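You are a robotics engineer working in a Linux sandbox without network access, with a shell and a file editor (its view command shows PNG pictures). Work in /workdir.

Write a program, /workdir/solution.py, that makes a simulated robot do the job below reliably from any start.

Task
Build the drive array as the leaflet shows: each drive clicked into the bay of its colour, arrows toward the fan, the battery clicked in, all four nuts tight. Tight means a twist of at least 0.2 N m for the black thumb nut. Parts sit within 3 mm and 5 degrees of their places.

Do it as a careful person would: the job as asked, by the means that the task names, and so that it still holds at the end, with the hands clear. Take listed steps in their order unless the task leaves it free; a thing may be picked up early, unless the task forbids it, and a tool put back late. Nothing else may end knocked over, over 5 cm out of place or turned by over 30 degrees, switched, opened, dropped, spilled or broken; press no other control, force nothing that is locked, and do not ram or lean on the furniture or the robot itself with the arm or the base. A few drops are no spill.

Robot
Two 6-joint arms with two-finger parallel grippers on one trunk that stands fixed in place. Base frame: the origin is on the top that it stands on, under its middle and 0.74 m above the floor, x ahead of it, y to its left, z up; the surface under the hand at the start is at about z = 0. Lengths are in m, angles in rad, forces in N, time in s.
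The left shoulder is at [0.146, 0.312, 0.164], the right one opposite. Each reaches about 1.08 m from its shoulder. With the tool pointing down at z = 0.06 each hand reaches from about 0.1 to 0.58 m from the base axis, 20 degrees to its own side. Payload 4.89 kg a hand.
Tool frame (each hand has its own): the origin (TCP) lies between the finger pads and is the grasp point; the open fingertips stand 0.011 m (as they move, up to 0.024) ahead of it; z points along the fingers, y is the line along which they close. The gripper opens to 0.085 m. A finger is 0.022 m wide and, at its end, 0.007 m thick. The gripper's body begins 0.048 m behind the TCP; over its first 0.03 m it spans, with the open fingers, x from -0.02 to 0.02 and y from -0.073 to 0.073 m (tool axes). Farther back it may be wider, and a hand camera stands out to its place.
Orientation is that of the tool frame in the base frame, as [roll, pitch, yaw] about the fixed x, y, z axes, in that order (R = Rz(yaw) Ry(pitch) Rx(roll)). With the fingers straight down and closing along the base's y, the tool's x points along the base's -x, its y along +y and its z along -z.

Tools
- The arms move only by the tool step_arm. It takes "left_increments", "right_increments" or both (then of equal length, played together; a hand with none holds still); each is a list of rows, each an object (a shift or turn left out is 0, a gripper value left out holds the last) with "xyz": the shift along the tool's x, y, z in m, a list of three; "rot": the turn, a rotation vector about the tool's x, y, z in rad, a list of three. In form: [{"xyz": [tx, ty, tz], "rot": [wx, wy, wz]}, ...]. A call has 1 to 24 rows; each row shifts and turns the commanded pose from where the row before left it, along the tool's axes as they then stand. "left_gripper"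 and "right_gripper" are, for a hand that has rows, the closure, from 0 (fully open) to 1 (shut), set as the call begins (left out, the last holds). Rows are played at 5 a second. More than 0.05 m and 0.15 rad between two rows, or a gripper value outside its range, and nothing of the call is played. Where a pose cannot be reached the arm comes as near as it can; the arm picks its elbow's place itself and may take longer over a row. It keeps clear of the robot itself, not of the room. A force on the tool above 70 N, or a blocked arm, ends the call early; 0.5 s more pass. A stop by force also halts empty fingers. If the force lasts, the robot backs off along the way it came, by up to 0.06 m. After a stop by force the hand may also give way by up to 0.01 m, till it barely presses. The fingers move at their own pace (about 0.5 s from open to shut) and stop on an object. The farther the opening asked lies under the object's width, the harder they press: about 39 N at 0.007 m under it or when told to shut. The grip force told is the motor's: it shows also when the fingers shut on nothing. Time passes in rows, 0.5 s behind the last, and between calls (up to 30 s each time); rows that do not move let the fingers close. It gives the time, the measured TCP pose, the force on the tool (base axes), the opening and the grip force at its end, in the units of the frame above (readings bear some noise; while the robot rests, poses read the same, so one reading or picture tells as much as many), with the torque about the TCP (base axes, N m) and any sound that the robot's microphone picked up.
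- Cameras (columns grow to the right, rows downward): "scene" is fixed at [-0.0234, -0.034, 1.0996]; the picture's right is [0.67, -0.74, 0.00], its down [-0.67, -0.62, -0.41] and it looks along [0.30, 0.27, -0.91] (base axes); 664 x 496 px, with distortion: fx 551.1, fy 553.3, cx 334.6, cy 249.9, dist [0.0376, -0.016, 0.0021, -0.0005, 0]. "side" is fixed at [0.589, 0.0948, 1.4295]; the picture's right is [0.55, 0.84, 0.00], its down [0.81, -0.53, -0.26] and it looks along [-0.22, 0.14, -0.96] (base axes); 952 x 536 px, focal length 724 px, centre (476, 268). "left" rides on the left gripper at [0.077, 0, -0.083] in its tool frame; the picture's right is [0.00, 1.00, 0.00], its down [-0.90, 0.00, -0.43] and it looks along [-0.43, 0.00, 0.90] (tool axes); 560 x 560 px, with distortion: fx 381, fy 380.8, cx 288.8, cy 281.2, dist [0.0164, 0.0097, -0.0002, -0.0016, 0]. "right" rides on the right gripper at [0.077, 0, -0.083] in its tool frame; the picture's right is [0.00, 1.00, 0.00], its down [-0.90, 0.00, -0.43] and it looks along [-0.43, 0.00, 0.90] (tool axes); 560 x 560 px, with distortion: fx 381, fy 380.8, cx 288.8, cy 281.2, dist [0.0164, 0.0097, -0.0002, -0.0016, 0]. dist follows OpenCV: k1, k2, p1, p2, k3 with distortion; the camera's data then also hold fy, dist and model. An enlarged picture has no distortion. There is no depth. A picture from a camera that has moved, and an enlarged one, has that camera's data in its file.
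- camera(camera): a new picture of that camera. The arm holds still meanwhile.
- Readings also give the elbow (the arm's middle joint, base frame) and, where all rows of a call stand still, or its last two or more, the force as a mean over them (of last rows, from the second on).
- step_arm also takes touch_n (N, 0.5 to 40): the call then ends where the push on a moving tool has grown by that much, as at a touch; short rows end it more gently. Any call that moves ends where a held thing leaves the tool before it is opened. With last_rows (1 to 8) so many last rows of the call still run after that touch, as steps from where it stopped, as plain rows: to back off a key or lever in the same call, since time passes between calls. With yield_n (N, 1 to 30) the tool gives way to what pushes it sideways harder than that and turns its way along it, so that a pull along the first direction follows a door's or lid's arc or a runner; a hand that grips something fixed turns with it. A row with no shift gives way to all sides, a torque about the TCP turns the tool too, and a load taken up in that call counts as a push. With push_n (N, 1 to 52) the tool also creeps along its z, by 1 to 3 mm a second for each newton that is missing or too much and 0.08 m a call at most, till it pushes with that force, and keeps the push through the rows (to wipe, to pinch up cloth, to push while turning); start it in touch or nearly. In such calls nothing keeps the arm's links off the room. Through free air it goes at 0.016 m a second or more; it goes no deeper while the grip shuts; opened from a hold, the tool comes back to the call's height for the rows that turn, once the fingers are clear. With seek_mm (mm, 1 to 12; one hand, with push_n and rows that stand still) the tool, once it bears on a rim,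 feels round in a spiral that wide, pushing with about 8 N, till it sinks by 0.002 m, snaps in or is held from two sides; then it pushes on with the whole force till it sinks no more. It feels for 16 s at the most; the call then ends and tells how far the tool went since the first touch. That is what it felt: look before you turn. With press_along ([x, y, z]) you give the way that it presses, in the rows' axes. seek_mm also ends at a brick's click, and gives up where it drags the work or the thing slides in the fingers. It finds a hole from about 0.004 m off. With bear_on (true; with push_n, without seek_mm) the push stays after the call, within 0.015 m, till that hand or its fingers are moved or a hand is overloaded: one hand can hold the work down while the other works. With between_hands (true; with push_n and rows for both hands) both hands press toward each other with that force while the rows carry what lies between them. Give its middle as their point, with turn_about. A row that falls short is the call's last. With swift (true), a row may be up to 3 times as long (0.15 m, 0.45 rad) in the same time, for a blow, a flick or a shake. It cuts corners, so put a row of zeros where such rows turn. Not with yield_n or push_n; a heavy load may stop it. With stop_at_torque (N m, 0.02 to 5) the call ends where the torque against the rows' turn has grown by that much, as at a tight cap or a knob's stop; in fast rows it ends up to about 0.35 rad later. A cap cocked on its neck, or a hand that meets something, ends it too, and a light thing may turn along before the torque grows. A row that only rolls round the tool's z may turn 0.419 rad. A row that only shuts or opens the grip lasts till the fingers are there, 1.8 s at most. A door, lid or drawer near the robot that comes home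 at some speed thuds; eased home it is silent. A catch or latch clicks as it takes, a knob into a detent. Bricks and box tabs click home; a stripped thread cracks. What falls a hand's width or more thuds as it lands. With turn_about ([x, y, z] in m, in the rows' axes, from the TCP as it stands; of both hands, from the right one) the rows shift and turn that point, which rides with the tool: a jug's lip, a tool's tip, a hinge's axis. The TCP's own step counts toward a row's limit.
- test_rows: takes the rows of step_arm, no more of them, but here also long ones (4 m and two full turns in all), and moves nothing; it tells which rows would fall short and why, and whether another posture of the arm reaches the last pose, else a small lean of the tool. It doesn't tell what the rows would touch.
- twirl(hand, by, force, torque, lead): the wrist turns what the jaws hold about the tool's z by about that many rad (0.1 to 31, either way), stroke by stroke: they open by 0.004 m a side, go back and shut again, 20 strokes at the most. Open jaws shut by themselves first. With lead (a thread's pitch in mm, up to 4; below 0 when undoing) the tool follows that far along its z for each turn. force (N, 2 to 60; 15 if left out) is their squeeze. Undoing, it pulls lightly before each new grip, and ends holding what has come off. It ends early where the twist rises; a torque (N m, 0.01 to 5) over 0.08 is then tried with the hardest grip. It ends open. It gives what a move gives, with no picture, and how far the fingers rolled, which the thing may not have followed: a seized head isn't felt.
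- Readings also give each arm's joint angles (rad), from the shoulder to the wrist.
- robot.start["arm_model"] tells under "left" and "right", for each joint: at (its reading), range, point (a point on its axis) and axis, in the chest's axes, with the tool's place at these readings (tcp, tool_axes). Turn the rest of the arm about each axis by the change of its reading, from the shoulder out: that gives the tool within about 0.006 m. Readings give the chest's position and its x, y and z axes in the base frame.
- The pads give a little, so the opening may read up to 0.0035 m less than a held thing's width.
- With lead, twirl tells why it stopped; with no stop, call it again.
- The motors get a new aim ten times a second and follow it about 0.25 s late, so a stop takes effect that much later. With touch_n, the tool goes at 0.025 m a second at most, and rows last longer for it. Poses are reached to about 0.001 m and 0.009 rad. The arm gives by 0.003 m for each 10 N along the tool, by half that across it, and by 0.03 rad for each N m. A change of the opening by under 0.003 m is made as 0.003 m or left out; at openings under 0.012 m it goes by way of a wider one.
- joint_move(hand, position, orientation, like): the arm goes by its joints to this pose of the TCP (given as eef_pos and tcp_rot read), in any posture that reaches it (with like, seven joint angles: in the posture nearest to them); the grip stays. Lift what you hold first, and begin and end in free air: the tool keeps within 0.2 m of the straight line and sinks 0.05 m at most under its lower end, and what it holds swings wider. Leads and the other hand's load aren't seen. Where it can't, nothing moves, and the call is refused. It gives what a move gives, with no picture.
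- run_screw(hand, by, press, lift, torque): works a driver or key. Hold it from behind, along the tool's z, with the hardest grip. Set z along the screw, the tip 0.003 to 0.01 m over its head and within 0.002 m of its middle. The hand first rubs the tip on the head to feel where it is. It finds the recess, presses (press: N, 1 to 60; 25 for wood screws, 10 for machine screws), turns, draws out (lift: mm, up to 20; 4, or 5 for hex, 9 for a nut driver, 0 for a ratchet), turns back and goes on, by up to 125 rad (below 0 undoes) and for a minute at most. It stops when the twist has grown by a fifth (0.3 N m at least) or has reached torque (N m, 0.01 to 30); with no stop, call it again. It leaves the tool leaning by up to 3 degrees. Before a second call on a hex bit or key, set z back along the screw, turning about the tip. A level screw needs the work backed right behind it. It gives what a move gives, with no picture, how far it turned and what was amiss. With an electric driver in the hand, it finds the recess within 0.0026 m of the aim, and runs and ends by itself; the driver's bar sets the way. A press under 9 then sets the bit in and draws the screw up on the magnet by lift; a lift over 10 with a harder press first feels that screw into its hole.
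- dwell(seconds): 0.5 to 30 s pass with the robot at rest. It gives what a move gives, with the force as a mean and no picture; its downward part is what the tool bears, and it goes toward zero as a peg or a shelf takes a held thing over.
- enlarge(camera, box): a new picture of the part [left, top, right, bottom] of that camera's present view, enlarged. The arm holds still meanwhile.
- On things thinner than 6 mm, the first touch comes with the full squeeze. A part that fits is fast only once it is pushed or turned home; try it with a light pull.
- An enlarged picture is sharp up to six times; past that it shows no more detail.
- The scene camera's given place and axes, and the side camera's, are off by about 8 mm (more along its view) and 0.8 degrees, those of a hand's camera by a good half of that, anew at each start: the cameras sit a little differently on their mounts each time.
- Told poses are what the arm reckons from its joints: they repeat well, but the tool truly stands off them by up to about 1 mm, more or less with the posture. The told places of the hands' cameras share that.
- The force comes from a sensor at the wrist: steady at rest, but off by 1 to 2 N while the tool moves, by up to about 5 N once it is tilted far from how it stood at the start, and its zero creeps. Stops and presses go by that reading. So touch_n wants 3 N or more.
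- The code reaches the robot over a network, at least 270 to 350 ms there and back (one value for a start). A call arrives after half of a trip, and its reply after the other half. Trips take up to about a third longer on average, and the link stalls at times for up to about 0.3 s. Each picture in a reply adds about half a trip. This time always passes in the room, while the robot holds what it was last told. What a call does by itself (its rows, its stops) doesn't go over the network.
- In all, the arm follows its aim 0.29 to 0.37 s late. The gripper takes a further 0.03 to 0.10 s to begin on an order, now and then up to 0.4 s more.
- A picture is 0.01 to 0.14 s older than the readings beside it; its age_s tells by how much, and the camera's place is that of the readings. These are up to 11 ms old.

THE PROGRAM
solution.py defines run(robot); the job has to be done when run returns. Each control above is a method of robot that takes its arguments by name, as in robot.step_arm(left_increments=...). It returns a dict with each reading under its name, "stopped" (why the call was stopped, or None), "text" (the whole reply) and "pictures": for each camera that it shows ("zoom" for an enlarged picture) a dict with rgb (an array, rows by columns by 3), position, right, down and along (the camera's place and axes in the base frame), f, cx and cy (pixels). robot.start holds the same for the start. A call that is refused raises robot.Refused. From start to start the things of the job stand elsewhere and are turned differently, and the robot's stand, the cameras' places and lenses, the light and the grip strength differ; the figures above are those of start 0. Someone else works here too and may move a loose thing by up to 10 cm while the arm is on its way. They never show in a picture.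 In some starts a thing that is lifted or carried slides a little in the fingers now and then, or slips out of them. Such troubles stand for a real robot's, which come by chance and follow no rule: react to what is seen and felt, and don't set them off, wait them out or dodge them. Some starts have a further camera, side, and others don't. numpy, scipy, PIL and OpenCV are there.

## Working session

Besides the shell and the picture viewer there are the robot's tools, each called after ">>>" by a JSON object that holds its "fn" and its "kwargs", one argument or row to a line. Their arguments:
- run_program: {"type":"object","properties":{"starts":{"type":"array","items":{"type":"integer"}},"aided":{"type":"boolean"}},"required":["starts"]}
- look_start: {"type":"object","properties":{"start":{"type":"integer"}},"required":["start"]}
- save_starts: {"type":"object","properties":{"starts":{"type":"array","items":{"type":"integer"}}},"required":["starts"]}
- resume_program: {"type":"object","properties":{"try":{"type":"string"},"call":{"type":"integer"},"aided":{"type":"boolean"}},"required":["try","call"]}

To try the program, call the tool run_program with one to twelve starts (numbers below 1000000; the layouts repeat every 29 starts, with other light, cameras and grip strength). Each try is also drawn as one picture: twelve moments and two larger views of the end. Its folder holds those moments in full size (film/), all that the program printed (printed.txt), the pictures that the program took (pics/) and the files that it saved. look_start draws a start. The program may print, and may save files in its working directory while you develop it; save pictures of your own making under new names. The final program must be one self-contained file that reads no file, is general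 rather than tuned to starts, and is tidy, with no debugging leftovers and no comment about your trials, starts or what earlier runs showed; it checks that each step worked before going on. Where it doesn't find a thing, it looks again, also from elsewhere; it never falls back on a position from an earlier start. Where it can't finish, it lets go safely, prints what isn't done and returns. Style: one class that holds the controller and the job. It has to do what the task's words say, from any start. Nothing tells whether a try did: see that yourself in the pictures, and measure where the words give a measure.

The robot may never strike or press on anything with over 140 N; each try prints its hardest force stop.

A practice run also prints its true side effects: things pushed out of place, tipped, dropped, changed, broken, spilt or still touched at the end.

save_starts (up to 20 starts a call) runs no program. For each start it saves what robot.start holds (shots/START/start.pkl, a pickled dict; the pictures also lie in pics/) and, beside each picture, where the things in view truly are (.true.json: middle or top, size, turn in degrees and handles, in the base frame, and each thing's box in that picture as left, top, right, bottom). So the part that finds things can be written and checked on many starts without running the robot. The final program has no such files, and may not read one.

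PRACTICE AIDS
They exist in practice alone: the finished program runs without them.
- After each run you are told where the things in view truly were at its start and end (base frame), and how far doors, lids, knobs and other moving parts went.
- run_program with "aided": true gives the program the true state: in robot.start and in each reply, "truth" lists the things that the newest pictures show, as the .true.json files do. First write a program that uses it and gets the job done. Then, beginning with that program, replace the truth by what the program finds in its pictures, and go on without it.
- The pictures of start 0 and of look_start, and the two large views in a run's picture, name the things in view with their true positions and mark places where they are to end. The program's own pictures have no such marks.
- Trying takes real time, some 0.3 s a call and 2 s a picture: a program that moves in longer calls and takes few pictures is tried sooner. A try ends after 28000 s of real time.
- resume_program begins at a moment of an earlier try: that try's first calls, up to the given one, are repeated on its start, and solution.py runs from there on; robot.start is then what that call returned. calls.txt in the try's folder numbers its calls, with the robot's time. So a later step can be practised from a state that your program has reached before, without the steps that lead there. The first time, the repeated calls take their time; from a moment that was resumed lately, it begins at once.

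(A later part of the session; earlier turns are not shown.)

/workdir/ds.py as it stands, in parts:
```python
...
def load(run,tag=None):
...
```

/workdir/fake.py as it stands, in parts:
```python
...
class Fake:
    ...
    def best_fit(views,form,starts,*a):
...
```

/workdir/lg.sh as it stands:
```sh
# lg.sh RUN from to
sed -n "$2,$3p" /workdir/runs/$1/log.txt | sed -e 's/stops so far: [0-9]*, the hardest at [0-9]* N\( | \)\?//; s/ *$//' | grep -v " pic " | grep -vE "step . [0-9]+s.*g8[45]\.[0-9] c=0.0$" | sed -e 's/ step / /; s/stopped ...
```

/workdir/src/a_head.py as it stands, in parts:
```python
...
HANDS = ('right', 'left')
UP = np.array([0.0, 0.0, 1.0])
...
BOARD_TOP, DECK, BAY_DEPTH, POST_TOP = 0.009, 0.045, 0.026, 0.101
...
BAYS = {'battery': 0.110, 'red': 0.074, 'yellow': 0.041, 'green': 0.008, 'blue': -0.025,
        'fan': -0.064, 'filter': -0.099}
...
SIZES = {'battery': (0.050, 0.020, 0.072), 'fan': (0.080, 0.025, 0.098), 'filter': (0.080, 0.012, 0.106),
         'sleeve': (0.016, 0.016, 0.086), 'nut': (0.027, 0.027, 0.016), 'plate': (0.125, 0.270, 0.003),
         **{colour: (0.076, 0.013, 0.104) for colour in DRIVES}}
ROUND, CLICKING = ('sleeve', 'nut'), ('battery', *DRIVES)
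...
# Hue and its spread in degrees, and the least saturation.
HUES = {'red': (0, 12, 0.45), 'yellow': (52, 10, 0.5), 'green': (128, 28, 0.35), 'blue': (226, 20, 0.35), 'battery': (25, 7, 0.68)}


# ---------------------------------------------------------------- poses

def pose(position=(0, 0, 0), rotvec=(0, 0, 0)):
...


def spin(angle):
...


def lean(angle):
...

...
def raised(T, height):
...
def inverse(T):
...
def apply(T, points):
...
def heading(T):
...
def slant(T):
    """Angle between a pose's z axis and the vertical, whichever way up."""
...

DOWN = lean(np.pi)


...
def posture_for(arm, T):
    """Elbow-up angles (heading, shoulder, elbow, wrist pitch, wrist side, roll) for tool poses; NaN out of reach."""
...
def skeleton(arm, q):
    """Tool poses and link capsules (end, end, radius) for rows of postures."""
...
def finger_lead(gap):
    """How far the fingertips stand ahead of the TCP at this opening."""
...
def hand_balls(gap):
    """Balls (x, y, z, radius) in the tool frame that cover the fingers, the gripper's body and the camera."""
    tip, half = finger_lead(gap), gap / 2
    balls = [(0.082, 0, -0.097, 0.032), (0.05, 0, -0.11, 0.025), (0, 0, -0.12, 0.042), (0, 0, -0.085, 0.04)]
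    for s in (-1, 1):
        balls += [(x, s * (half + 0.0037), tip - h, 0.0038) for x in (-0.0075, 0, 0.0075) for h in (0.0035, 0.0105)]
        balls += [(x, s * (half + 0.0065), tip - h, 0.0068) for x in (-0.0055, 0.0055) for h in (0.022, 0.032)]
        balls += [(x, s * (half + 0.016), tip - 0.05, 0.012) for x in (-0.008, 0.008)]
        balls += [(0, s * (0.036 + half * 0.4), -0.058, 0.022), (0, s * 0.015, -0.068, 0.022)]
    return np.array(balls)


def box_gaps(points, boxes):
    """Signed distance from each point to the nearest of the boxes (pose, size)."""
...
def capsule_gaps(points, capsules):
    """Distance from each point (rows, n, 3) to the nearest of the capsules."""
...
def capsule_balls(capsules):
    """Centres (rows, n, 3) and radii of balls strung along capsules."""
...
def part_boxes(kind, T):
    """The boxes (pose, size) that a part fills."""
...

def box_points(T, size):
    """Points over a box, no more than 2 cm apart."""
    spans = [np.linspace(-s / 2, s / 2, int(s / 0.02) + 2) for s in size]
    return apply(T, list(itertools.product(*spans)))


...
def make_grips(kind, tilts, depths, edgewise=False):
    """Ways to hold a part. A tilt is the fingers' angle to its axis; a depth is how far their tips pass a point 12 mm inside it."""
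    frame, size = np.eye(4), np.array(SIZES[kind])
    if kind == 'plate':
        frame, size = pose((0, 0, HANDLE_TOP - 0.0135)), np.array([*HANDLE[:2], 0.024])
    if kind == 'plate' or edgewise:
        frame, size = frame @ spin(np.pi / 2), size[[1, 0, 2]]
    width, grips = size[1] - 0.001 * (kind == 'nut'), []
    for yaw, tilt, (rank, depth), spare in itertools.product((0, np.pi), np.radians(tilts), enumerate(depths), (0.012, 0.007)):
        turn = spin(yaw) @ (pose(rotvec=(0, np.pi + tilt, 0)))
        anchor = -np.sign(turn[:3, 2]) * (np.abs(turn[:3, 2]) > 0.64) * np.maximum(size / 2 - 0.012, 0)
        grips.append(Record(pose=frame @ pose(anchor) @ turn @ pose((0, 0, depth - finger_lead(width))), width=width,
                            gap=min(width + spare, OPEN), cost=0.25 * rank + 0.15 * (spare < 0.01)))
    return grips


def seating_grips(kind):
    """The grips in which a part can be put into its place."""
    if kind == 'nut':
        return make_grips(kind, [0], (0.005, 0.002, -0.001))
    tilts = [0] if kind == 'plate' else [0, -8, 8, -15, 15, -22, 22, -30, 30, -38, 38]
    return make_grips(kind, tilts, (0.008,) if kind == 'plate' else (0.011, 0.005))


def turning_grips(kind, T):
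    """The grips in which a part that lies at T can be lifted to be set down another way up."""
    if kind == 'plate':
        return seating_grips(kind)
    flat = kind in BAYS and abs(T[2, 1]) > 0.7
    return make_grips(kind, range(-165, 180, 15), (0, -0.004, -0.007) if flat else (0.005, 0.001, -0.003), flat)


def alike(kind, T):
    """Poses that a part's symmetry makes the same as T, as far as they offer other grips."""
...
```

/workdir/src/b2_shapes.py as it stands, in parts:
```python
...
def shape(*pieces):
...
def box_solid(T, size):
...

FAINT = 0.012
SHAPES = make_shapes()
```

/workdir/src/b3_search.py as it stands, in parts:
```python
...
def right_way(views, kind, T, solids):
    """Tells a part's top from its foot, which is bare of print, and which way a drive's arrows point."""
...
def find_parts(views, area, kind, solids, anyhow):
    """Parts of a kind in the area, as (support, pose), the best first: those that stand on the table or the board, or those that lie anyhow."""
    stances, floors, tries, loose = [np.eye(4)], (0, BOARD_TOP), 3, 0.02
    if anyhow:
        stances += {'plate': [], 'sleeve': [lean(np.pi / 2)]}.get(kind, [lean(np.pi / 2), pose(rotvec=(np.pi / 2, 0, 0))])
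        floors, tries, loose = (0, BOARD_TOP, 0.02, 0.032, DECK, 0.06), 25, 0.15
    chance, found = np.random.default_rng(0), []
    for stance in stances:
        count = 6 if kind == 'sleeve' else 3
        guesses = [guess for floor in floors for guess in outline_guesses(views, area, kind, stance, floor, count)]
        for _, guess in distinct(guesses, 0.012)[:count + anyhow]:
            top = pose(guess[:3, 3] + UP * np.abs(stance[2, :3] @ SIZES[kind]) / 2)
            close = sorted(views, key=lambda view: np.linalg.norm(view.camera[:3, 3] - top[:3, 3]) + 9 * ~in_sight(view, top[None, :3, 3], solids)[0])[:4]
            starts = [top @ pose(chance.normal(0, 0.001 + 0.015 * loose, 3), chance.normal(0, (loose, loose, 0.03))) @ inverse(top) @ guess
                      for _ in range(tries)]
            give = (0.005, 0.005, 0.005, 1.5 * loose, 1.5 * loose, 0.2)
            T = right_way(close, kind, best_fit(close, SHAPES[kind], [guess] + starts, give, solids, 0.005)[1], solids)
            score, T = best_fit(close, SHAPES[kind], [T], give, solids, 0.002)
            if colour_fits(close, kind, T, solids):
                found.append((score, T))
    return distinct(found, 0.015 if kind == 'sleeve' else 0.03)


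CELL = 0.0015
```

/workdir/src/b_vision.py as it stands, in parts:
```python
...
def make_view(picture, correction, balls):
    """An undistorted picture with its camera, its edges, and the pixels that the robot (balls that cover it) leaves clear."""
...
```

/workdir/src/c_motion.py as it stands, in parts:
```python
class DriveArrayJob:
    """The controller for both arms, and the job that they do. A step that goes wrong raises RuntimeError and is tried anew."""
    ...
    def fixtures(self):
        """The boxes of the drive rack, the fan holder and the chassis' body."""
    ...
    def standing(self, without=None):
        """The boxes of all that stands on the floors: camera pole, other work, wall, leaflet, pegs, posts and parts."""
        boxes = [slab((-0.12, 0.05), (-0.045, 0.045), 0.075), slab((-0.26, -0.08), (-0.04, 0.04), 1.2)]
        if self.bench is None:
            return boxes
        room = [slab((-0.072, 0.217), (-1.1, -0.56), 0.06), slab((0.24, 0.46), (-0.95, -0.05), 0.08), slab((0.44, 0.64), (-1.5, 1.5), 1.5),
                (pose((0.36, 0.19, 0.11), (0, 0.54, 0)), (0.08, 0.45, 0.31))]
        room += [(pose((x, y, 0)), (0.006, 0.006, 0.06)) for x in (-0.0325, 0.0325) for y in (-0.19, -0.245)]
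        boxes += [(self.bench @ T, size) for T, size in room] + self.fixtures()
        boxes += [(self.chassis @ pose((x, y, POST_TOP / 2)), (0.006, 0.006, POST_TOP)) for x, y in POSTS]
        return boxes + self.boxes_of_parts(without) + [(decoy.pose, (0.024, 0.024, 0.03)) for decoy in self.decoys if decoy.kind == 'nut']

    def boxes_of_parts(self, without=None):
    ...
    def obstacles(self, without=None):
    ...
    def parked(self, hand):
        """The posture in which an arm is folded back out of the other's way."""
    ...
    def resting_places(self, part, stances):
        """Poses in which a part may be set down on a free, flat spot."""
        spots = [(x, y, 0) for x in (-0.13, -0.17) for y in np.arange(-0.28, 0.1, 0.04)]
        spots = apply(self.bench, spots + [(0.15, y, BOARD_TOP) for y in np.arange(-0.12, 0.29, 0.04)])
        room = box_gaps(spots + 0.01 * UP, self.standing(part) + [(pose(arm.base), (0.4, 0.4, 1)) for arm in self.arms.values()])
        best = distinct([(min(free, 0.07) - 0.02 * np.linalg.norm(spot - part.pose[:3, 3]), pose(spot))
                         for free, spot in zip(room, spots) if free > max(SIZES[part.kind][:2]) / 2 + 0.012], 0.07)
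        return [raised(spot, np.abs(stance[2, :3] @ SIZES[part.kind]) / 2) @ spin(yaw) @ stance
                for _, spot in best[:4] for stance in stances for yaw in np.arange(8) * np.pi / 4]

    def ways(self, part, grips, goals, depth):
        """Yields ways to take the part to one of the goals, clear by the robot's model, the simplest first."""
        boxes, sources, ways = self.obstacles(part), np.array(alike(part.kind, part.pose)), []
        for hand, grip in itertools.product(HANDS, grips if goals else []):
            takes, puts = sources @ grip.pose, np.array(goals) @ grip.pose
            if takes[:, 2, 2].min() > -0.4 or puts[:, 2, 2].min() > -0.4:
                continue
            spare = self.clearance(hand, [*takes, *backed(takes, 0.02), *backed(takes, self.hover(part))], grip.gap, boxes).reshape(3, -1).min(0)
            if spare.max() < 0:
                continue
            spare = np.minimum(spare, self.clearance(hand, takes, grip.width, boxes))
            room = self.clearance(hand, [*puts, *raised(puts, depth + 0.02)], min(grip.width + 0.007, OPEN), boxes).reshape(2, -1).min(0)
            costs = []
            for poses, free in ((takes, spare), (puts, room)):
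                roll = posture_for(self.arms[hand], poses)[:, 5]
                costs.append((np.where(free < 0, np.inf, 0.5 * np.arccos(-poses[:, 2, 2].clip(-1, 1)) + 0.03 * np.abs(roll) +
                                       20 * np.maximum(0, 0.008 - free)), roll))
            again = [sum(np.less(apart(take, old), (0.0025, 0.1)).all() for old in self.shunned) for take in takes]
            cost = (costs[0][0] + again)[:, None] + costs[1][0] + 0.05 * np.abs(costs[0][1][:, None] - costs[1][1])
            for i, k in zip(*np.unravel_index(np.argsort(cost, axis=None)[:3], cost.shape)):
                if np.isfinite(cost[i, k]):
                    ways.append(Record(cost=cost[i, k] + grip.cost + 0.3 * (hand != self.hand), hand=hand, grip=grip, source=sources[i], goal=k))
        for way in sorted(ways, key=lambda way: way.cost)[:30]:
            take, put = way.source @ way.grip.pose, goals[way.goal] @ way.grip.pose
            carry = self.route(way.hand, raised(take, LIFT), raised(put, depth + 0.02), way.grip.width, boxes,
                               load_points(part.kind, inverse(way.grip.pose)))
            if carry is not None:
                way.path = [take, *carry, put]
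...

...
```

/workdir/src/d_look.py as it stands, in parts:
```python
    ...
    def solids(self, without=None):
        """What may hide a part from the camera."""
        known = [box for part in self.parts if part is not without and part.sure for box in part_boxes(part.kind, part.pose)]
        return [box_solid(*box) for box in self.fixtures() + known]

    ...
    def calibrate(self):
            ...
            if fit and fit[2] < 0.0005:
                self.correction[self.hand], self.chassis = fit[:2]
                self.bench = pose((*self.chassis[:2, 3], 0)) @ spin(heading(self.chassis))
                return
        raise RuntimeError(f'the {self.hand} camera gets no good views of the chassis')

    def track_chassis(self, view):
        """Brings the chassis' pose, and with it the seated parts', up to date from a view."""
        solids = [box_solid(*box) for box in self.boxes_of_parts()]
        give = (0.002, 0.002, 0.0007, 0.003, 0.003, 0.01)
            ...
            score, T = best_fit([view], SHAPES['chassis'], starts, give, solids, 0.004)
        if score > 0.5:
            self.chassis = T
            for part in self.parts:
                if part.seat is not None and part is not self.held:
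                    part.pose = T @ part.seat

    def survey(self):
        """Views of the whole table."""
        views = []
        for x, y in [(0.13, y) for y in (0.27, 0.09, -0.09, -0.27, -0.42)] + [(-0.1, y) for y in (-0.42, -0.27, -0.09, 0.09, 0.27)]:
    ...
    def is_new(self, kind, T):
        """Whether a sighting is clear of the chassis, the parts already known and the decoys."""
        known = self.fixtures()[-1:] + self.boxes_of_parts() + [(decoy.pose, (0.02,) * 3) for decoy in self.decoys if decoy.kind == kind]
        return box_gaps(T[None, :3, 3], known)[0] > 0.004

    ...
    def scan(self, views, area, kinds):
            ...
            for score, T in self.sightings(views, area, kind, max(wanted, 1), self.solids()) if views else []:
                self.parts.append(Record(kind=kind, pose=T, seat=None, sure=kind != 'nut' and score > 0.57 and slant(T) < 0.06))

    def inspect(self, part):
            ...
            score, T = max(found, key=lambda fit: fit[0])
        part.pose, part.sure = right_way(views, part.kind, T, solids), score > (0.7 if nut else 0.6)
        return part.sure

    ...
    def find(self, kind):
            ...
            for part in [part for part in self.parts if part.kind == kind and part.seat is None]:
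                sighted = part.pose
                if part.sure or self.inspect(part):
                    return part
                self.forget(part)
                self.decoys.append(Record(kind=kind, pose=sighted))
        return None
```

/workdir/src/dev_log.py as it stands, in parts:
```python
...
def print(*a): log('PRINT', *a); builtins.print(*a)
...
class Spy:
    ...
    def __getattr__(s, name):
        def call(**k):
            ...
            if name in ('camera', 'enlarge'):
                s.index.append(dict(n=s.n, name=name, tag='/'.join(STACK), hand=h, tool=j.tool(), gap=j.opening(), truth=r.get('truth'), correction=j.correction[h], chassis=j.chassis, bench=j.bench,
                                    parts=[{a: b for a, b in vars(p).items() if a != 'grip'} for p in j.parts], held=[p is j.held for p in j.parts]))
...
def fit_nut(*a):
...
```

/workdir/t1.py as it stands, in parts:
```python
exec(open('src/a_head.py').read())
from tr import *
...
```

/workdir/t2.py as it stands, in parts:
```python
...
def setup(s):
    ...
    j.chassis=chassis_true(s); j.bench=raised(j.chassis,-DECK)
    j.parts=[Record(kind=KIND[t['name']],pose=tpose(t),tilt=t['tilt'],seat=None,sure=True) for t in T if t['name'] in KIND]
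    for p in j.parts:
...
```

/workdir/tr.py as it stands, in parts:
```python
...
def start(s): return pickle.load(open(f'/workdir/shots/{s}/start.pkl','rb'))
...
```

```bash
cd /workdir && grep -nE "=====|PRINT|WAY" runs/010_start0/log.txt | awk -F: '$1>520' | cut -c1-150 | head -60
```

```text
524:===== inspect nut [457.1 -125.3 8.0] y0.0 t0.0
533:===== install nut [458.5 -123.9 14.4] y26.6 t128.1
534:WAY None
535:===== turn_up nut [458.5 -123.9 14.4] y26.6 t128.1
536:WAY None
537:WAY left cost 1.14 gap 38 grip [24.9 -0.0 -13.5] y-0.0 t120.0 take [449.4 -127.7 40.9] y-100.1 t19.6 put [148.1 -26.1 38.4] y-90.0 t30.0
546:PRINT nut: the fingers did not get hold of it
547:===== recover nut [458.6 -124.0 13.9] y-122.5 t128.2
556:===== inspect nut [76.1 228.7 8.0] y0.0 t0.0
565:===== install nut [74.5 229.3 7.5] y-97.8 t0.9
567:WAY right cost 0.58 gap 38 grip [0.0 -0.0 19.0] y180.0 t0.0 take [74.8 229.3 26.5] y82.2 t0.9 put [328.2 118.3 159.4] y44.9 t0.1
626:PRINT nut: it has come off its post
627:===== recover nut [337.3 119.2 143.1] y-134.5 t0.1
636:===== inspect nut [104.6 374.2 12.5] y0.0 t0.0
643:===== inspect nut [544.1 440.2 17.0] y0.0 t0.0
656:===== inspect nut [459.1 -125.0 8.0] y0.0 t0.0
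665:===== install nut [459.2 -124.1 14.3] y-81.0 t129.5
666:WAY None
667:===== turn_up nut [459.2 -124.1 14.3] y-81.0 t129.5
668:WAY None
669:WAY left cost 1.32 gap 38 grip [20.6 0.0 -19.1] y180.0 t135.0 take [450.7 -121.3 40.9] y73.2 t18.8 put [428.5 219.0 43.1] y90.0 t45.0
679:PRINT nut: the fingers did not get hold of it
680:===== recover nut [459.5 -123.7 13.3] y-124.9 t129.5
689:===== inspect nut [361.8 115.2 8.0] y0.0 t0.0
698:===== install nut [360.0 115.4 16.9] y163.3 t179.7
699:WAY None
700:===== turn_up nut [360.0 115.4 16.9] y163.3 t179.7
701:WAY None
702:WAY left cost 1.55 gap 38 grip [-20.6 0.0 -19.1] y180.0 t135.0 take [374.2 100.3 35.9] y-46.7 t45.2 put [428.5 179.0 43.1] y-90.0 t45.0
710:PRINT nut: the fingers did not get hold of it
711:===== recover nut [360.2 115.5 16.8] y133.5 t179.7
720:===== inspect nut [464.5 -121.7 8.0] y0.0 t0.0
729:===== install nut [465.5 -121.7 13.1] y-46.4 t148.3
730:WAY None
731:===== turn_up nut [465.5 -121.7 13.1] y-46.4 t148.3
732:WAY None
733:WAY left cost 1.26 gap 38 grip [11.5 0.0 -19.9] y180.0 t150.0 take [461.3 -120.4 35.7] y71.9 t11.0 put [428.6 259.8 34.0] y90.0 t60.0
750:===== inspect nut [428.1 239.9 21.0] y-44.1 t90.2
759:===== install nut [424.8 240.1 20.9] y0.3 t89.9
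760:WAY None
761:===== turn_up nut [424.8 240.1 20.9] y0.3 t89.9
762:WAY left cost 1.49 gap 38 grip [17.8 0.0 16.3] y0.0 t45.0 take [427.7 223.8 38.5] y81.9 t45.6 put [428.5 177.7 33.3] y90.0 t45.0
780:===== inspect nut [428.7 159.8 16.1] y90.0 t0.3
789:===== install nut [429.5 160.5 16.7] y54.2 t0.3
790:WAY left cost 0.31 gap 38 grip [0.0 -0.0 19.0] y180.0 t0.0 take [429.4 160.4 35.7] y-65.8 t0.3 put [328.8 362.3 159.1] y-0.1 t0.1
833:===== inspect nut [361.0 -111.2 12.5] y0.0 t0.0
842:===== install nut [359.4 -109.6 9.6] y-90.4 t19.0
843:WAY None
844:===== turn_up nut [359.4 -109.6 9.6] y-90.4 t19.0
845:WAY None
846:WAY None
847:PRINT nut: no grip on it is in reach
848:===== recover nut [359.4 -109.6 9.6] y-90.4 t19.0
857:===== inspect nut [455.5 -273.2 12.5] y0.0 t0.0
866:===== inspect nut [358.4 -110.6 8.0] y0.0 t0.0
875:===== install nut [359.6 -109.7 9.2] y-90.9 t18.9
876:WAY None
877:===== turn_up nut [359.6 -109.7 9.2] y-90.9 t18.9
878:WAY None
879:WAY None
```

```bash
cd /workdir && cp -r src tmp/src_ctx4 && python - <<'EOF'
import re
def sub(f, a, b, n=1):
    s=open(f).read(); assert s.count(a)>=1, (f,a); assert n!=1 or s.count(a)==1,(f,a,s.count(a)); open(f,'w').write(s.replace(a,b))
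A='src/a_head.py'
sub(A,"""'battery': (25, 7, 0.68)}
""","""'battery': (25, 7, 0.68)}
FAINT = 0.012  # the contrast per pixel of an edge that is barely seen
CELL = 0.0015  # the grain of maps of the table
""")
sub('src/b2_shapes.py',"FAINT = 0.012\n","")
sub('src/b3_search.py',"\n\nCELL = 0.0015\n","")
sub(A,"""DOWN = lean(np.pi)
""","""def levelled(T, height):
    return pose((*T[:2, 3], height)) @ spin(heading(T))


DOWN = lean(np.pi)
""")
sub(A,"""        balls += [(x, s * (half + 0.0065)""","""        balls += [(x, s * (half + y), tip - 0.0005, 0.0005) for x in (-0.0105, 0.0105) for y in (0.0005, 0.0065)]
        balls += [(x, s * (half + 0.0065)""")
sub(A,"    width, grips = size[1] - 0.001 * (kind == 'nut'), []\n","    width, grips = size[1], []\n")
sub(A,"turn = spin(yaw) @ (pose(rotvec=(0, np.pi + tilt, 0)))","turn = spin(yaw) @ lean(np.pi + tilt)")
sub(A,"""def seating_grips(kind):""",'''def nut_grips(tilts, asides, depths):
    """Ways to hold a nut by its rim: the fingers' angle to its axis, and how far their tips stand aside of its middle and pass it."""
    width, rim, grips = 0.026, np.linspace(-0.004, 0.008, 13)[:, None] * UP, []
    for yaw, tilt, aside, depth, spare in itertools.product((0, np.pi), np.radians(tilts), asides, depths, (0.012, 0.007)):
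        T = pose(rim.mean(0)) @ spin(yaw) @ lean(np.pi + tilt) @ pose((aside, 0, depth - finger_lead(width)))
        across, _, along = apply(inverse(T), rim).T
        hold = np.mean((np.abs(across) < 0.009) & (along < finger_lead(width) - 0.002))
        if hold > 0.25:
            grips.append(Record(pose=T, width=width, gap=width + spare, cost=1.3 - hold - 50 * depth + 20 * abs(aside) + 0.15 * (spare < 0.01)))
    return grips


def seating_grips(kind):''')
sub(A,"return make_grips(kind, [0], (0.005, 0.002, -0.001))","return nut_grips([0], [0], (0.007, 0.0045, 0.002, 0))")
sub(A,"""    flat = kind in BAYS and abs""","""    if kind == 'nut':
        return nut_grips(range(-165, 180, 15), (0, -0.004, 0.004), (0.007, 0.005, 0.003, 0.001))
    flat = kind in BAYS and abs""")
sub(A,"""    if kind == 'nut':
        return [T @ spin(k * np.pi / 6) for k in range(6)]
    if kind != 'sleeve':
        return [T]
    if slant(T) < 0.3:
        return [T @ spin(k * np.pi / 8) for k in range(8)]
    level = T @ spin(np.arctan2(T[2, 1], T[2, 0]))
    return [level, level @ lean(np.pi)]
""","""    if kind not in ROUND:
        return [T]
    level = T @ spin(np.arctan2(T[2, 1], T[2, 0]))
    if kind == 'nut':
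        return [(T if slant(T) < 0.1 else level) @ spin(k * np.pi / 6) for k in range(6)]
    return [T @ spin(k * np.pi / 8) for k in range(8)] if slant(T) < 0.3 else [level, level @ lean(np.pi)]
""")
C='src/c_motion.py'
sub(C,"""        return [raised(spot, np.abs(stance[2, :3] @ SIZES[part.kind]) / 2) @""","""        return [raised(spot, np.abs(stance[2, :3] @ SIZES[part.kind]) / 2 + 0.0015) @""")
sub(C,"""        for way in sorted(ways, key=lambda way: way.cost)[:30]:
            take, put = way.source @ way.grip.pose, goals[way.goal] @ way.grip.pose
""","""        unlike = {}
        for way in sorted(ways, key=lambda way: way.cost):
            unlike.setdefault((way.hand, way.goal, *np.round(5 * (way.source @ way.grip.pose)[:3, :3].ravel())), way)
        for way in list(unlike.values())[:30]:
            take, put = way.source @ way.grip.pose, goals[way.goal] @ way.grip.pose
""")
D='src/d_look.py'
sub(D,"""                self.correction[self.hand], self.chassis = fit[:2]
                self.bench = pose((*self.chassis[:2, 3], 0)) @ spin(heading(self.chassis))
""","""                self.correction[self.hand], self.chassis, self.bench = fit[0], levelled(fit[1], DECK), levelled(fit[1], 0)
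""")
sub(D,"""        if score > 0.5:
            self.chassis = T
            for part in self.parts:
                if part.seat is not None and part is not self.held:
                    part.pose = T @ part.seat
""","""        if score > 0.5:
            self.move_chassis(T)

    def move_chassis(self, T):
        self.chassis = levelled(T, DECK)
        for part in self.parts:
            if part.seat is not None and part is not self.held:
                part.pose = self.chassis @ part.seat
""")
sub(D,'''"""Brings the chassis' pose, and with it the seated parts', up to date from a view."""''','''"""Brings the chassis' pose up to date from a view; it is not fixed to the board."""''')
sub('src/dev_log.py',"chassis=j.chassis, bench=j.bench,","chassis=j.chassis, bench=j.bench, decoys=list(j.decoys), aim=dict(j.aim),")
EOF
cat > st.py <<'EOF'
# restore a job's state from a run's index; views from its pictures
import sys,time,pickle,glob,json
exec(''.join(open(f'/workdir/src/{f}.py').read() for f in ('a_head','b_vision','b2_shapes','b3_search','c_motion','d_look','e_job')))
from tr import start
np.set_printoptions(precision=1,suppress=True,linewidth=170)
def ftp(T): return str(T[:3,3]*1000)+' y%.1f t%.1f'%(np.degrees(heading(T)),np.degrees(np.arccos(np.clip(T[2,2],-1,1))))
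def index(run):
    I=pickle.load(open(f'/workdir/runs/{run}/index.pkl','rb'))
    F=[f for f in sorted(glob.glob(f'/workdir/runs/{run}/pics/*.png'),key=lambda f:int(f.split('/')[-1].split('_')[0])) if '/000_' not in f]
    for i,f in zip(I,F): i['file']=f
    return I
def job(run,i):
    j=DriveArrayJob(Record(start=start(int(run.split('start')[1])%29))); j.hand=i['hand']; j.chassis,j.bench=i['chassis'],i['bench']; j.unseen=-1
    j.parts=[Record(**p) for p in i['parts']]; j.decoys=i.get('decoys',[])
    for h in HANDS: j.aim[h]=skeleton(j.arms[h],j.parked(h))[0][0]
    j.aim[j.hand]=i['tool']
    return j
def view(i):
    p=json.load(open(i['file'][:-3]+'json')); p['rgb']=cv2.imread(i['file'])[...,::-1].copy()
    b=hand_balls(i['gap'])[3:]; v=make_view(p,i['correction'],np.c_[apply(i['tool'],b[:,:3]),b[:,3]]); v.tool=i['tool']; return v
def why(self,hand,T,gap,boxes):
    arm,other=self.arms[hand],HANDS[hand==HANDS[0]]
    q=posture_for(arm,T[None])
    if not np.all((q>arm.low)&(q<arm.high)): k=np.flatnonzero(~((q>arm.low)&(q<arm.high))[0])[0]; return 'lim%d:%.2f'%(k,q[0][k])
    T,capsules=skeleton(arm,q); balls=hand_balls(gap); gripper,radii=apply(T,balls[:,:3]),balls[:,3]
    links,lr=capsule_balls(capsules[1:]); wrist,wr=capsule_balls(capsules[3:])
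    body=skeleton(self.arms[other],self.parked(other))[1]+capsules[:2]
    gaps=[box_gaps(gripper,boxes)-radii-np.where(radii>.01,.005,.001),box_gaps(links,boxes)-lr-.005,capsule_gaps(gripper,body)-radii-.012,capsule_gaps(wrist,body)-wr-.012]
    m=[g.min() for g in gaps]; k=int(np.argmin(m)); n=gaps[k].argmin()
    b=np.argmin([box_gaps((gripper,links)[k][0,n][None],[b])[0] for b in boxes]) if k<2 else 0
    return ['gb','lb','gs','ws'][k]+'%d/%d:%.1f'%(n,b-len(boxes),m[k]*1000)
EOF
cat > t16.py <<'EOF'
from st import *
run='010_start0'; I=index(run)
i=[i for i in I if i['tag'].endswith('recover nut/look_again nut') or 'look_again' in i['tag']]
for i in I:
    ps=[p for p in i['parts'] if p['kind']=='nut' and p['sure'] and p['seat'] is None and abs(p['pose'][0,3]-.3596)<.002 and p['pose'][1,3]<0]
    if ps: break
else:
    i=[i for i in I if i['tag'].startswith('inspect nut') and any(abs(p['pose'][0,3]-.36)<.004 and abs(p['pose'][1,3]+.11)<.004 for p in i['parts'])][-1]
print(i['n'],i['tag'])
j=job(run,i)
for p in j.parts:
    if p.kind=='nut': print(ftp(p.pose),p.sure,p.seat is not None)
vs=[]
for k,a in enumerate(I):
    if a['tag'].startswith('inspect nut') and np.linalg.norm(view(a).camera[:2,3]-(.36,-.11))<.14 and len(vs)<3 and a['n']>i['n']-12: vs.append(view(a)); print(a['n'])
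p=min([p for p in j.parts if p.kind=='nut'],key=lambda p:np.linalg.norm(p.pose[:2,3]-(.36,-.11)))
s,p.pose=fit_nut(vs,p.pose,j.solids(p)); print(s,ftp(p.pose),p.pose[:3,2]*100, ftp(j.bench))
for h in HANDS:
  for g in seating_grips('nut'):
    if g.gap<.035: print(h,ftp(g.pose),[why(j,h,T@g.pose,g.width,j.obstacles(p)) for T in alike('nut',p.pose)])
seats,depth=j.seats('nut'); t=time.time()
print(next(j.ways(p,seating_grips('nut'),[j.chassis@g for g in seats],depth),None) is not None,time.time()-t)
w=next(j.ways(p,turning_grips('nut',p.pose),j.resting_places(p,[np.eye(4)]),.015),None); print(w and (w.hand,w.cost,ftp(w.grip.pose@DOWN)),time.time()-t)
EOF
python t16.py
```

```text
946 install nut/turn_up nut/take nut
[228.3 118.5 140.1] y-45.1 t0.1 True True
[328.8 362.2 140.1] y179.9 t0.1 True True
[ 359.6 -109.7    8.9] y57.5 t19.1 True False
[ 387.  -164.6   12.5] y0.0 t0.0 False False
[ 330.  -112.1    8. ] y0.0 t0.0 False False
[ 243.  -218.6    8. ] y0.0 t0.0 False False
[ 246.  -164.6    8. ] y0.0 t0.0 False False
935
938
941
0.8940426040370961 [ 359.6 -109.7    8.9] y-1.0 t19.1 [  0.1 -32.6  94.5] [278.6 240.2   0. ] y-0.1 t0.0
right [-0.  0. 19.] y180.0 t180.0 ['gb22/-6:-5.4', 'gb22/-6:-6.8', 'gb27/-1:-5.6', 'gb23/-1:-5.1', 'gb23/-1:-5.6', 'gb4/-6:-6.9']
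right [-0.   0.  21.5] y180.0 t180.0 ['gb22/-6:-5.4', 'gb29/-6:-7.5', 'gb26/-1:-5.1', 'gb22/-1:-3.7', 'gb22/-1:-5.0', 'gb11/-6:-7.5']
right [-0.  0. 24.] y180.0 t180.0 ['gb22/-6:-5.4', 'gb29/-6:-7.5', 'gb26/-1:-5.9', 'gb22/-1:-4.5', 'gb22/-1:-5.9', 'gb11/-6:-7.5']
right [-0.  0. 26.] y180.0 t180.0 ['gb24/-6:-5.3', 'gb22/-6:-6.8', 'gb31/-1:-6.0', 'gb22/-1:-5.1', 'gb29/-1:-6.0', 'gb4/-6:-6.1']
right [ 0. -0. 19.] y-0.0 t180.0 ['gb8/-6:-5.4', 'gb8/-6:-6.8', 'gb5/-1:-5.6', 'gb9/-1:-5.1', 'gb9/-1:-5.6', 'gb26/-6:-6.9']
right [ 0.  -0.  21.5] y-0.0 t180.0 ['gb8/-6:-5.4', 'gb13/-6:-7.5', 'gb4/-1:-5.1', 'gb8/-1:-3.7', 'gb8/-1:-5.0', 'gb31/-6:-7.5']
right [ 0. -0. 24.] y-0.0 t180.0 ['gb8/-6:-5.4', 'gb13/-6:-7.5', 'gb4/-1:-5.9', 'gb8/-1:-4.5', 'gb8/-1:-5.9', 'gb31/-6:-7.5']
right [ 0. -0. 26.] y-0.0 t180.0 ['gb6/-6:-5.3', 'gb8/-6:-6.8', 'gb11/-1:-6.0', 'gb8/-1:-5.1', 'gb13/-1:-6.0', 'gb26/-6:-6.1']
left [-0.  0. 19.] y180.0 t180.0 ['gb22/-6:-5.4', 'lim5:-3.05', 'gb27/-1:-5.6', 'gb23/-1:-5.1', 'gb23/-1:-5.6', 'gb4/-6:-6.9']
left [-0.   0.  21.5] y180.0 t180.0 ['gb22/-6:-5.4', 'lim5:-3.05', 'gb26/-1:-5.1', 'gb22/-1:-3.7', 'gb22/-1:-5.0', 'gb11/-6:-7.5']
left [-0.  0. 24.] y180.0 t180.0 ['gb22/-6:-5.4', 'lim5:-3.05', 'gb26/-1:-5.9', 'gb22/-1:-4.5', 'gb22/-1:-5.9', 'gb11/-6:-7.5']
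left [-0.  0. 26.] y180.0 t180.0 ['gb24/-6:-5.3', 'lim5:-3.05', 'gb31/-1:-6.0', 'gb22/-1:-5.1', 'gb29/-1:-6.0', 'gb4/-6:-6.1']
left [ 0. -0. 19.] y-0.0 t180.0 ['gb8/-6:-5.4', 'gb8/-6:-6.8', 'gb5/-1:-5.6', 'gb9/-1:-5.1', 'gb9/-1:-5.6', 'gb26/-6:-6.9']
left [ 0.  -0.  21.5] y-0.0 t180.0 ['gb8/-6:-5.4', 'gb13/-6:-7.5', 'gb4/-1:-5.1', 'gb8/-1:-3.7', 'gb8/-1:-5.0', 'gb31/-6:-7.5']
left [ 0. -0. 24.] y-0.0 t180.0 ['gb8/-6:-5.4', 'gb13/-6:-7.5', 'gb4/-1:-5.9', 'gb8/-1:-4.5', 'gb8/-1:-5.9', 'gb31/-6:-7.5']
left [ 0. -0. 26.] y-0.0 t180.0 ['gb6/-6:-5.3', 'gb8/-6:-6.8', 'gb11/-1:-6.0', 'gb8/-1:-5.1', 'gb13/-1:-6.0', 'gb26/-6:-6.1']
False 0.2156674861907959
None 5.1851325035095215
```

```bash
cd /workdir && cat > ed.py <<'EOF'
def sub(f, a, b, n=1):
    f='/workdir/src/'+f+'.py' if '/' not in f else f
    s=open(f).read(); assert s.count(a)==n,(f,a,s.count(a)); open(f,'w').write(s.replace(a,b))
def method(f, name, new):
    import re
    f='/workdir/src/'+f+'.py'; s=open(f).read()
    m=re.search(r'^    def '+name+r'\(.*?(?=^    def |^    # ---|\Z)',s,re.S|re.M); assert m,name
    tail='\n' if m.group(0).endswith('\n\n') else ''
    open(f,'w').write(s[:m.start()]+(new.strip('\n')+'\n'+tail if new else '')+s[m.end():])
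EOF
python - <<'EOF'
from ed import *
C,D,E='c_motion','d_look','e_job'
sub(C,"""        return boxes + self.boxes_of_parts(without) + [(decoy.pose, (0.024, 0.024, 0.03)) for decoy in self.decoys if decoy.kind == 'nut']
""","""        return boxes + boxes_of([part for part in self.parts if part is not without and part.support > 0.55])
""")
method(C,'boxes_of_parts','')
sub('a_head',"""def box_points(""","""def boxes_of(parts):
    return [box for part in parts for box in part_boxes(part.kind, part.pose)]


def box_points(""")
sub(C,"""        room = box_gaps(spots + 0.01 * UP, self.standing(part) + [(pose(arm.base), (0.4, 0.4, 1)) for arm in self.arms.values()])
""","""        doubts = boxes_of(other for other in self.parts + self.decoys if other is not part and other.kind == 'nut')
        room = box_gaps(spots + 0.01 * UP, self.standing(part) + doubts + [(pose(arm.base), (0.4, 0.4, 1)) for arm in self.arms.values()])
""")
sub(D,"""        known = [box for part in self.parts if part is not without and part.sure for box in part_boxes(part.kind, part.pose)]
""","""        known = boxes_of(part for part in self.parts if part is not without and part.sure)
""")
sub(D,"solids = [box_solid(*box) for box in self.boxes_of_parts()]","solids = [box_solid(*box) for box in boxes_of(self.parts)]")
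sub(D,"self.fixtures()[-1:] + self.boxes_of_parts() + [","self.fixtures()[-1:] + boxes_of(self.parts) + [")
sub(D,"Record(kind=kind, pose=T, seat=None, sure=","Record(kind=kind, pose=T, seat=None, support=score, sure=")
sub(D,"""        part.pose, part.sure = right_way(views, part.kind, T, solids), score > (0.7 if nut else 0.6)
""","""        part.support, part.sure = score, score > (0.68 if nut else 0.6)
        if part.sure:
            part.pose = right_way(views, part.kind, T, solids)
""")
sub(D,"""                sighted = part.pose
""","")
sub(D,"Record(kind=kind, pose=sighted)","part")
sub('b3_search',"""        floors, tries, loose = (0, BOARD_TOP, 0.02, 0.032, DECK, 0.06), 25, 0.15
""","""        floors, tries, loose = (0, BOARD_TOP, 0.02, 0.032, DECK, 0.06) + (0.09, 0.13, DECK + POST_TOP) * (kind == 'plate'), 25, 0.15
""")
EOF
sed -i "s/j.parts=\[Record(\*\*p) for p in i\['parts'\]\]/j.parts=[Record(**{'support':.9 if p['sure'] else .4,**p}) for p in i['parts']]/" st.py
sed -i "s/seat=None,sure=True/seat=None,sure=True,support=.9/" t2.py
python t16.py | cut -c1-200 | tail -19
cat > t17.py <<'EOF'
from st import *
for run in ('010_start0','010_start4','010_start9'):
    I=index(run); k=[n for n,i in enumerate(I) if 'offset plate' in i['tag']][-1]
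    j=job(run,I[k+1]); p=[p for p in j.parts if p.kind=='plate'][0]
    j.move_chassis(j.chassis)
    vs=[view(i) for i in I[k:k+11]]
    home=j.chassis@p.seat
    for name,sel in (('top',vs[:1]),('survey',vs[1:]),('all',vs)):
        t=time.time()
        s,T=best_fit(sel,SHAPES['plate'],[raised(home,h) for h in (0,.003)],(0.002,0.002,0.003,0.02,0.02,0.02),j.solids(p),0.002)
        print(run,name,'%.2f'%s,ftp(inverse(home)@T),apply(inverse(home)@T,[(*q,0) for q in POSTS])[:,2]*1000,'%.1fs'%(time.time()-t))
EOF
python t17.py
```

```text
0.8940426040370961 [ 359.6 -109.7    8.9] y-1.0 t19.1 [  0.1 -32.6  94.5] [278.6 240.2   0. ] y-0.1 t0.0
right [-0.  0. 19.] y180.0 t180.0 ['gb4/-2:-2.6', 'gb27/-1:-3.4', 'gb27/-1:-5.6', 'gb23/-1:-5.1', 'gb23/-1:-5.6', 'gb23/-1:-3.3']
right [-0.   0.  21.5] y180.0 t180.0 ['gb4/-2:-0.4', 'gb27/-1:-2.1', 'gb26/-1:-5.1', 'gb22/-1:-3.7', 'gb22/-1:-5.0', 'gb23/-1:-2.1']
right [-0.  0. 24.] y180.0 t180.0 ['gb4/-2:2.0', 'gb26/-1:-2.8', 'gb26/-1:-5.9', 'gb22/-1:-4.5', 'gb22/-1:-5.9', 'gb22/-1:-2.6']
right [-0.  0. 26.] y180.0 t180.0 ['gb4/-2:3.9', 'gb26/-1:-3.4', 'gb31/-1:-6.0', 'gb22/-1:-5.1', 'gb29/-1:-6.0', 'gb22/-1:-3.3']
right [ 0. -0. 19.] y-0.0 t180.0 ['gb26/-2:-2.6', 'gb5/-1:-3.4', 'gb5/-1:-5.6', 'gb9/-1:-5.1', 'gb9/-1:-5.6', 'gb9/-1:-3.3']
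right [ 0.  -0.  21.5] y-0.0 t180.0 ['gb26/-2:-0.4', 'gb5/-1:-2.1', 'gb4/-1:-5.1', 'gb8/-1:-3.7', 'gb8/-1:-5.0', 'gb9/-1:-2.1']
right [ 0. -0. 24.] y-0.0 t180.0 ['gb26/-2:2.0', 'gb4/-1:-2.8', 'gb4/-1:-5.9', 'gb8/-1:-4.5', 'gb8/-1:-5.9', 'gb8/-1:-2.6']
right [ 0. -0. 26.] y-0.0 t180.0 ['gb26/-2:3.9', 'gb4/-1:-3.4', 'gb11/-1:-6.0', 'gb8/-1:-5.1', 'gb13/-1:-6.0', 'gb8/-1:-3.3']
left [-0.  0. 19.] y180.0 t180.0 ['gb4/-2:-2.6', 'lim5:-3.05', 'gb27/-1:-5.6', 'gb23/-1:-5.1', 'gb23/-1:-5.6', 'gb23/-1:-3.3']
left [-0.   0.  21.5] y180.0 t180.0 ['gb4/-2:-0.4', 'lim5:-3.05', 'gb26/-1:-5.1', 'gb22/-1:-3.7', 'gb22/-1:-5.0', 'gb23/-1:-2.1']
left [-0.  0. 24.] y180.0 t180.0 ['gb4/-2:2.0', 'lim5:-3.05', 'gb26/-1:-5.9', 'gb22/-1:-4.5', 'gb22/-1:-5.9', 'gb22/-1:-2.6']
left [-0.  0. 26.] y180.0 t180.0 ['gb4/-2:3.9', 'lim5:-3.05', 'gb31/-1:-6.0', 'gb22/-1:-5.1', 'gb29/-1:-6.0', 'gb22/-1:-3.3']
left [ 0. -0. 19.] y-0.0 t180.0 ['gb26/-2:-2.6', 'gb5/-1:-3.4', 'gb5/-1:-5.6', 'gb9/-1:-5.1', 'gb9/-1:-5.6', 'gb9/-1:-3.3']
left [ 0.  -0.  21.5] y-0.0 t180.0 ['gb26/-2:-0.4', 'gb5/-1:-2.1', 'gb4/-1:-5.1', 'gb8/-1:-3.7', 'gb8/-1:-5.0', 'gb9/-1:-2.1']
left [ 0. -0. 24.] y-0.0 t180.0 ['gb26/-2:2.0', 'gb4/-1:-2.8', 'gb4/-1:-5.9', 'gb8/-1:-4.5', 'gb8/-1:-5.9', 'gb8/-1:-2.6']
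left [ 0. -0. 26.] y-0.0 t180.0 ['gb26/-2:3.9', 'gb4/-1:-3.4', 'gb11/-1:-6.0', 'gb8/-1:-5.1', 'gb13/-1:-6.0', 'gb8/-1:-3.3']
True 0.457122802734375
('left', np.float64(0.5766105865912203), '[ 0.5 -0.  19.5] y180.0 t15.0') 9.895535707473755
010_start0 top 0.77 [ 0.1  0.5 -1.5] y0.0 t0.1 [-1.7 -1.6 -1.3 -1.3] 0.0s
010_start0 survey 0.70 [-0.   0.5 -0.8] y0.2 t0.3 [-0.8 -0.4 -1.2 -0.8] 0.1s
010_start0 all 0.71 [ 0.   0.5 -0.9] y0.1 t0.2 [-0.9 -0.5 -1.3 -0.9] 0.1s
010_start4 top 0.75 [-0.5 -0.5  2.1] y-0.1 t0.7 [0.5 0.6 3.6 3.7] 0.0s
010_start4 survey 0.68 [-1.  -0.6  2.4] y-0.1 t0.8 [0.7 0.7 4.  4. ] 0.1s
010_start4 all 0.67 [-0.9 -0.6  2.4] y-0.0 t0.8 [0.8 0.7 4.1 4. ] 0.1s
010_start9 top 0.76 [ 0.9 -0.   0.8] y-0.1 t0.5 [ 1.7  1.9 -0.3 -0.1] 0.0s
010_start9 survey 0.69 [0.6 0.5 1.2] y-0.1 t0.2 [1.3 1.6 0.7 1. ] 0.1s
010_start9 all 0.69 [0.7 0.5 1.2] y-0.1 t0.2 [1.3 1.5 0.8 1.1] 0.1s
```

```bash
cd /workdir && bash lg.sh 010_start0 567 626 200 | grep -vE "g25\.[0-9]$"; python - <<'EOF'
from tr import start
print(start(0)['arm_model']['left']['range'])
EOF
```

```text
WAY right cost 0.58 gap 38 grip [0.0 -0.0 19.0] y180.0 t0.0 take [74.8 229.3 26.5] y82.2 t0.9 put [328.2 118.3 159.4] y44.9 t0.1
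491 R 1012s [74.1 229.2 76.2] [-1.3 0.0 -97.7] F [0.2 1.1 0.5] g37.8 c=0.55
492 R 1013s [73.9 229.4 76.3] [-1.3 0.0 -97.7] F [0.2 1.0 0.5] g37.8 c=0.55
  fit take nut nut 0.83 [73.9 228.9 8.1] y-97.7 t0.7 d [-0.6 -0.4 0.6]
494 R 1015s [74.7 228.6 62.7] [-1.3 0.7 -97.7] F [0.3 1.1 0.2] g37.8
495 R 1018s [74.2 229.3 27.3] [-1.3 0.7 -97.7] F [-0.3 0.8 0.8] g37.8 touch_n=5
496 R 1020s [74.2 229.3 27.3] [-1.3 0.7 -97.7] F [-0.4 0.7 1.0] g26.9 c=1.0
497 R 1022s [74.0 228.9 62.6] [-1.3 0.7 -97.7] F [0.2 0.6 -0.7] g26.9
499 R 1026s [327.1 120.1 210.6] [-0.1 -0.2 -135.0] F [0.3 1.2 -0.0] g26.9
  fit measure nut 0.86 [325.9 119.3 192.4] y-135.0 t0.7 d [-0.9 -0.8 -1.7]
INHAND [1.9 0.0 18.5] y0.0 t179.5 moved [1.9 0.0 -0.6]
  fit target nut post 0.82 [326.4 118.5 144.3] y-0.1 t0.1 d [-0.3 1.8 -0.0]
GOAL [326.4 118.5 140.3] y-135.1 t0.1
501 R 1029s [327.8 119.8 176.4] [-0.1 -0.2 -135.0] F [0.2 1.3 0.2] g26.9
502 R 1031s [327.7 119.7 176.3] [-0.1 0.3 -135.0] F [0.3 1.1 0.2] g26.9
503 R 1032s [327.8 119.8 173.2] [-0.1 0.3 -135.0] F [0.0 0.9 1.2] g26.9 touch_n=4 r4 TOUCH
504 R 1041s [326.0 118.1 167.9] [0.6 0.1 -135.1] F [0.1 0.1 7.8] g26.9 push_n=9 seek_mm=4 the right tool went since the first touch: [-0.0017, -0.0015, -0.005] | r3 it sank and bears again, or is held
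505 R 1042s [326.1 118.4 180.7] [0.6 0.3 -135.1] F [0.2 0.8 -0.9] g26.9
506 R 1043s [328.9 119.1 210.6] [0.1 0.8 -135.1] F [-0.4 0.6 -0.3] g26.9
  fit measure nut 0.87 [328.1 118.5 192.3] y-135.1 t0.4 d [0.1 0.1 -2.6]
INHAND [1.7 0.1 18.6] y0.0 t179.6 moved [1.7 0.1 -0.4]
  fit target nut post 0.79 [324.8 117.8 144.3] y-0.1 t0.1 d [-2.0 1.0 -0.0]
GOAL [324.8 117.8 140.3] y-135.1 t0.1
508 R 1046s [327.2 118.8 177.4] [0.1 0.3 -135.1] F [0.5 0.6 0.1] g26.9
509 R 1048s [325.7 119.0 177.4] [0.1 0.3 -135.1] F [0.3 0.8 0.4] g26.9
510 R 1049s [325.7 118.9 173.1] [0.1 0.3 -135.1] F [-0.5 0.7 0.5] g26.9 touch_n=4 r4 TOUCH
511 R 1056s [324.4 117.3 168.2] [0.3 0.2 -135.0] F [-0.3 1.0 7.7] g26.9 push_n=9 seek_mm=4 the right tool went since the first touch: [-0.0012, -0.0014, -0.0049] | r3 it sank and bears again, or is he
512 R 1057s [324.5 117.4 180.7] [0.3 0.2 -135.0] F [0.3 -0.1 -0.2] g26.9
513 R 1059s [329.6 119.3 210.9] [0.3 0.4 -135.0] F [-0.2 0.6 0.1] g26.9
  fit measure nut 0.87 [329.0 118.7 192.2] y-135.0 t0.5 d [0.3 0.3 -3.0]
INHAND [1.4 0.1 19.1] y0.0 t179.9 moved [1.4 0.1 0.1]
  fit target nut post 0.41 [327.4 120.2 144.3] y-0.1 t0.1 d [0.7 3.5 0.0]
GOAL [327.4 120.2 140.3] y-135.1 t0.1
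515 R 1061s [328.1 120.6 178.1] [0.2 0.4 -135.0] F [-0.2 1.2 -0.0] g26.9
516 R 1063s [328.4 122.2 176.8] [0.2 -0.1 -135.0] F [-0.4 0.6 0.6] g26.9
517 R 1065s [328.1 120.9 177.9] [0.2 -0.1 -135.0] F [-0.0 0.8 0.1] g26.9
518 R 1066s [328.2 120.6 173.1] [0.2 -0.1 -135.0] F [-0.5 0.6 1.1] g26.9 touch_n=4 r5 TOUCH
519 R 1074s [330.4 123.4 168.6] [0.9 0.4 -135.0] F [0.6 1.4 7.7] g26.9 push_n=9 seek_mm=4 the right tool went since the first touch: [0.0019, 0.0026, -0.0044] | r3 it sank and bears again, or is held 
520 R 1076s [330.5 123.4 180.7] [0.9 0.3 -135.0] F [-0.3 0.9 -0.1] g26.9
521 R 1077s [329.5 118.7 211.4] [0.3 -0.2 -135.0] F [-0.8 0.5 0.2] g26.9
  fit measure nut 0.88 [329.0 118.2 192.7] y-135.0 t2.2 d [0.1 0.1 -2.4]
INHAND [1.3 0.1 19.0] y0.1 t178.0 moved [1.3 0.1 -0.0]
  fit target nut post 0.39 [327.0 119.3 144.3] y-0.1 t0.1 d [0.3 2.5 0.0]
GOAL [328.3 118.2 140.3] y-135.1 t0.1
523 R 1080s [327.8 118.4 177.0] [0.2 2.9 -135.0] F [-0.3 0.6 0.2] g26.9
524 R 1081s [328.6 119.3 177.0] [-0.4 2.4 -135.1] F [-0.3 0.7 0.6] g26.9
525 R 1083s [328.7 117.9 177.0] [0.2 2.4 -135.0] F [-0.5 0.4 0.5] g26.9
526 R 1085s [328.4 118.1 173.0] [0.1 2.4 -135.0] F [0.2 1.2 1.1] g26.9 touch_n=4 r5 TOUCH
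527 R 1096s [337.7 119.5 162.1] [0.0 2.2 -134.4] F [0.3 0.2 7.6] g26.9 push_n=9 seek_mm=4 the right tool went since the first touch: [0.0092, 0.0016, -0.0108] | r3 it sank and bears again, or is held 
528 twir R 1114s [337.2 116.0 160.2] [-1.0 0.9 132.1] F [0.1 0.6 0.5] g5.5 by=6 heard: thud | fingers rolled: 1.379 | strokes: 2 | stopped: the grip shut on nothing
529 R 1116s [336.8 115.6 179.7] [-1.0 0.9 132.1] F [0.1 0.1 -0.1] g40.2 c=0.53
  fit offset nut nut 0.36 [327.5 117.2 150.6] y-118.3 t0.2 d [-0.8 -1.1 10.2]
OFFSET False
PRINT nut: it has come off its post
[[-2.96706, 2.96706], [-1.65806, 1.95477], [0.0, 0.0], [0.03491, 2.86234], [-1.15192, 4.76475], [-2.96706, 2.96706], [-3.05433, 3.05433]]
```

```bash
cd /workdir && ls runs/010_start4 runs/010_start4/film; tail -5 runs/010_start4/printed.txt | cut -c1-300; python -c "
import cv2
im=cv2.imread('runs/010_start4/film.png'); print(im.shape)
h=im.shape[0]; cv2.imwrite('v/f.png',im[int(h*.55):])"
```

```text
runs/010_start4:
calls.txt
film
film.png
index.pkl
log.txt
pics
printed.txt
solution.py

runs/010_start4/film:
00_0s.png
01_79s.png
02_168s.png
03_339s.png
04_643s.png
05_918s.png
06_1306s.png
07_1645s.png
08_2246s.png
09_3068s.png
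10_3405s.png
11_3797s.png
nut: it does not get tight
nut: it does not get tight
nut: it does not get tight
nut: it does not get tight
Stopped: too many attempts have failed. Not done: nut.
(1000, 1280, 3)
```

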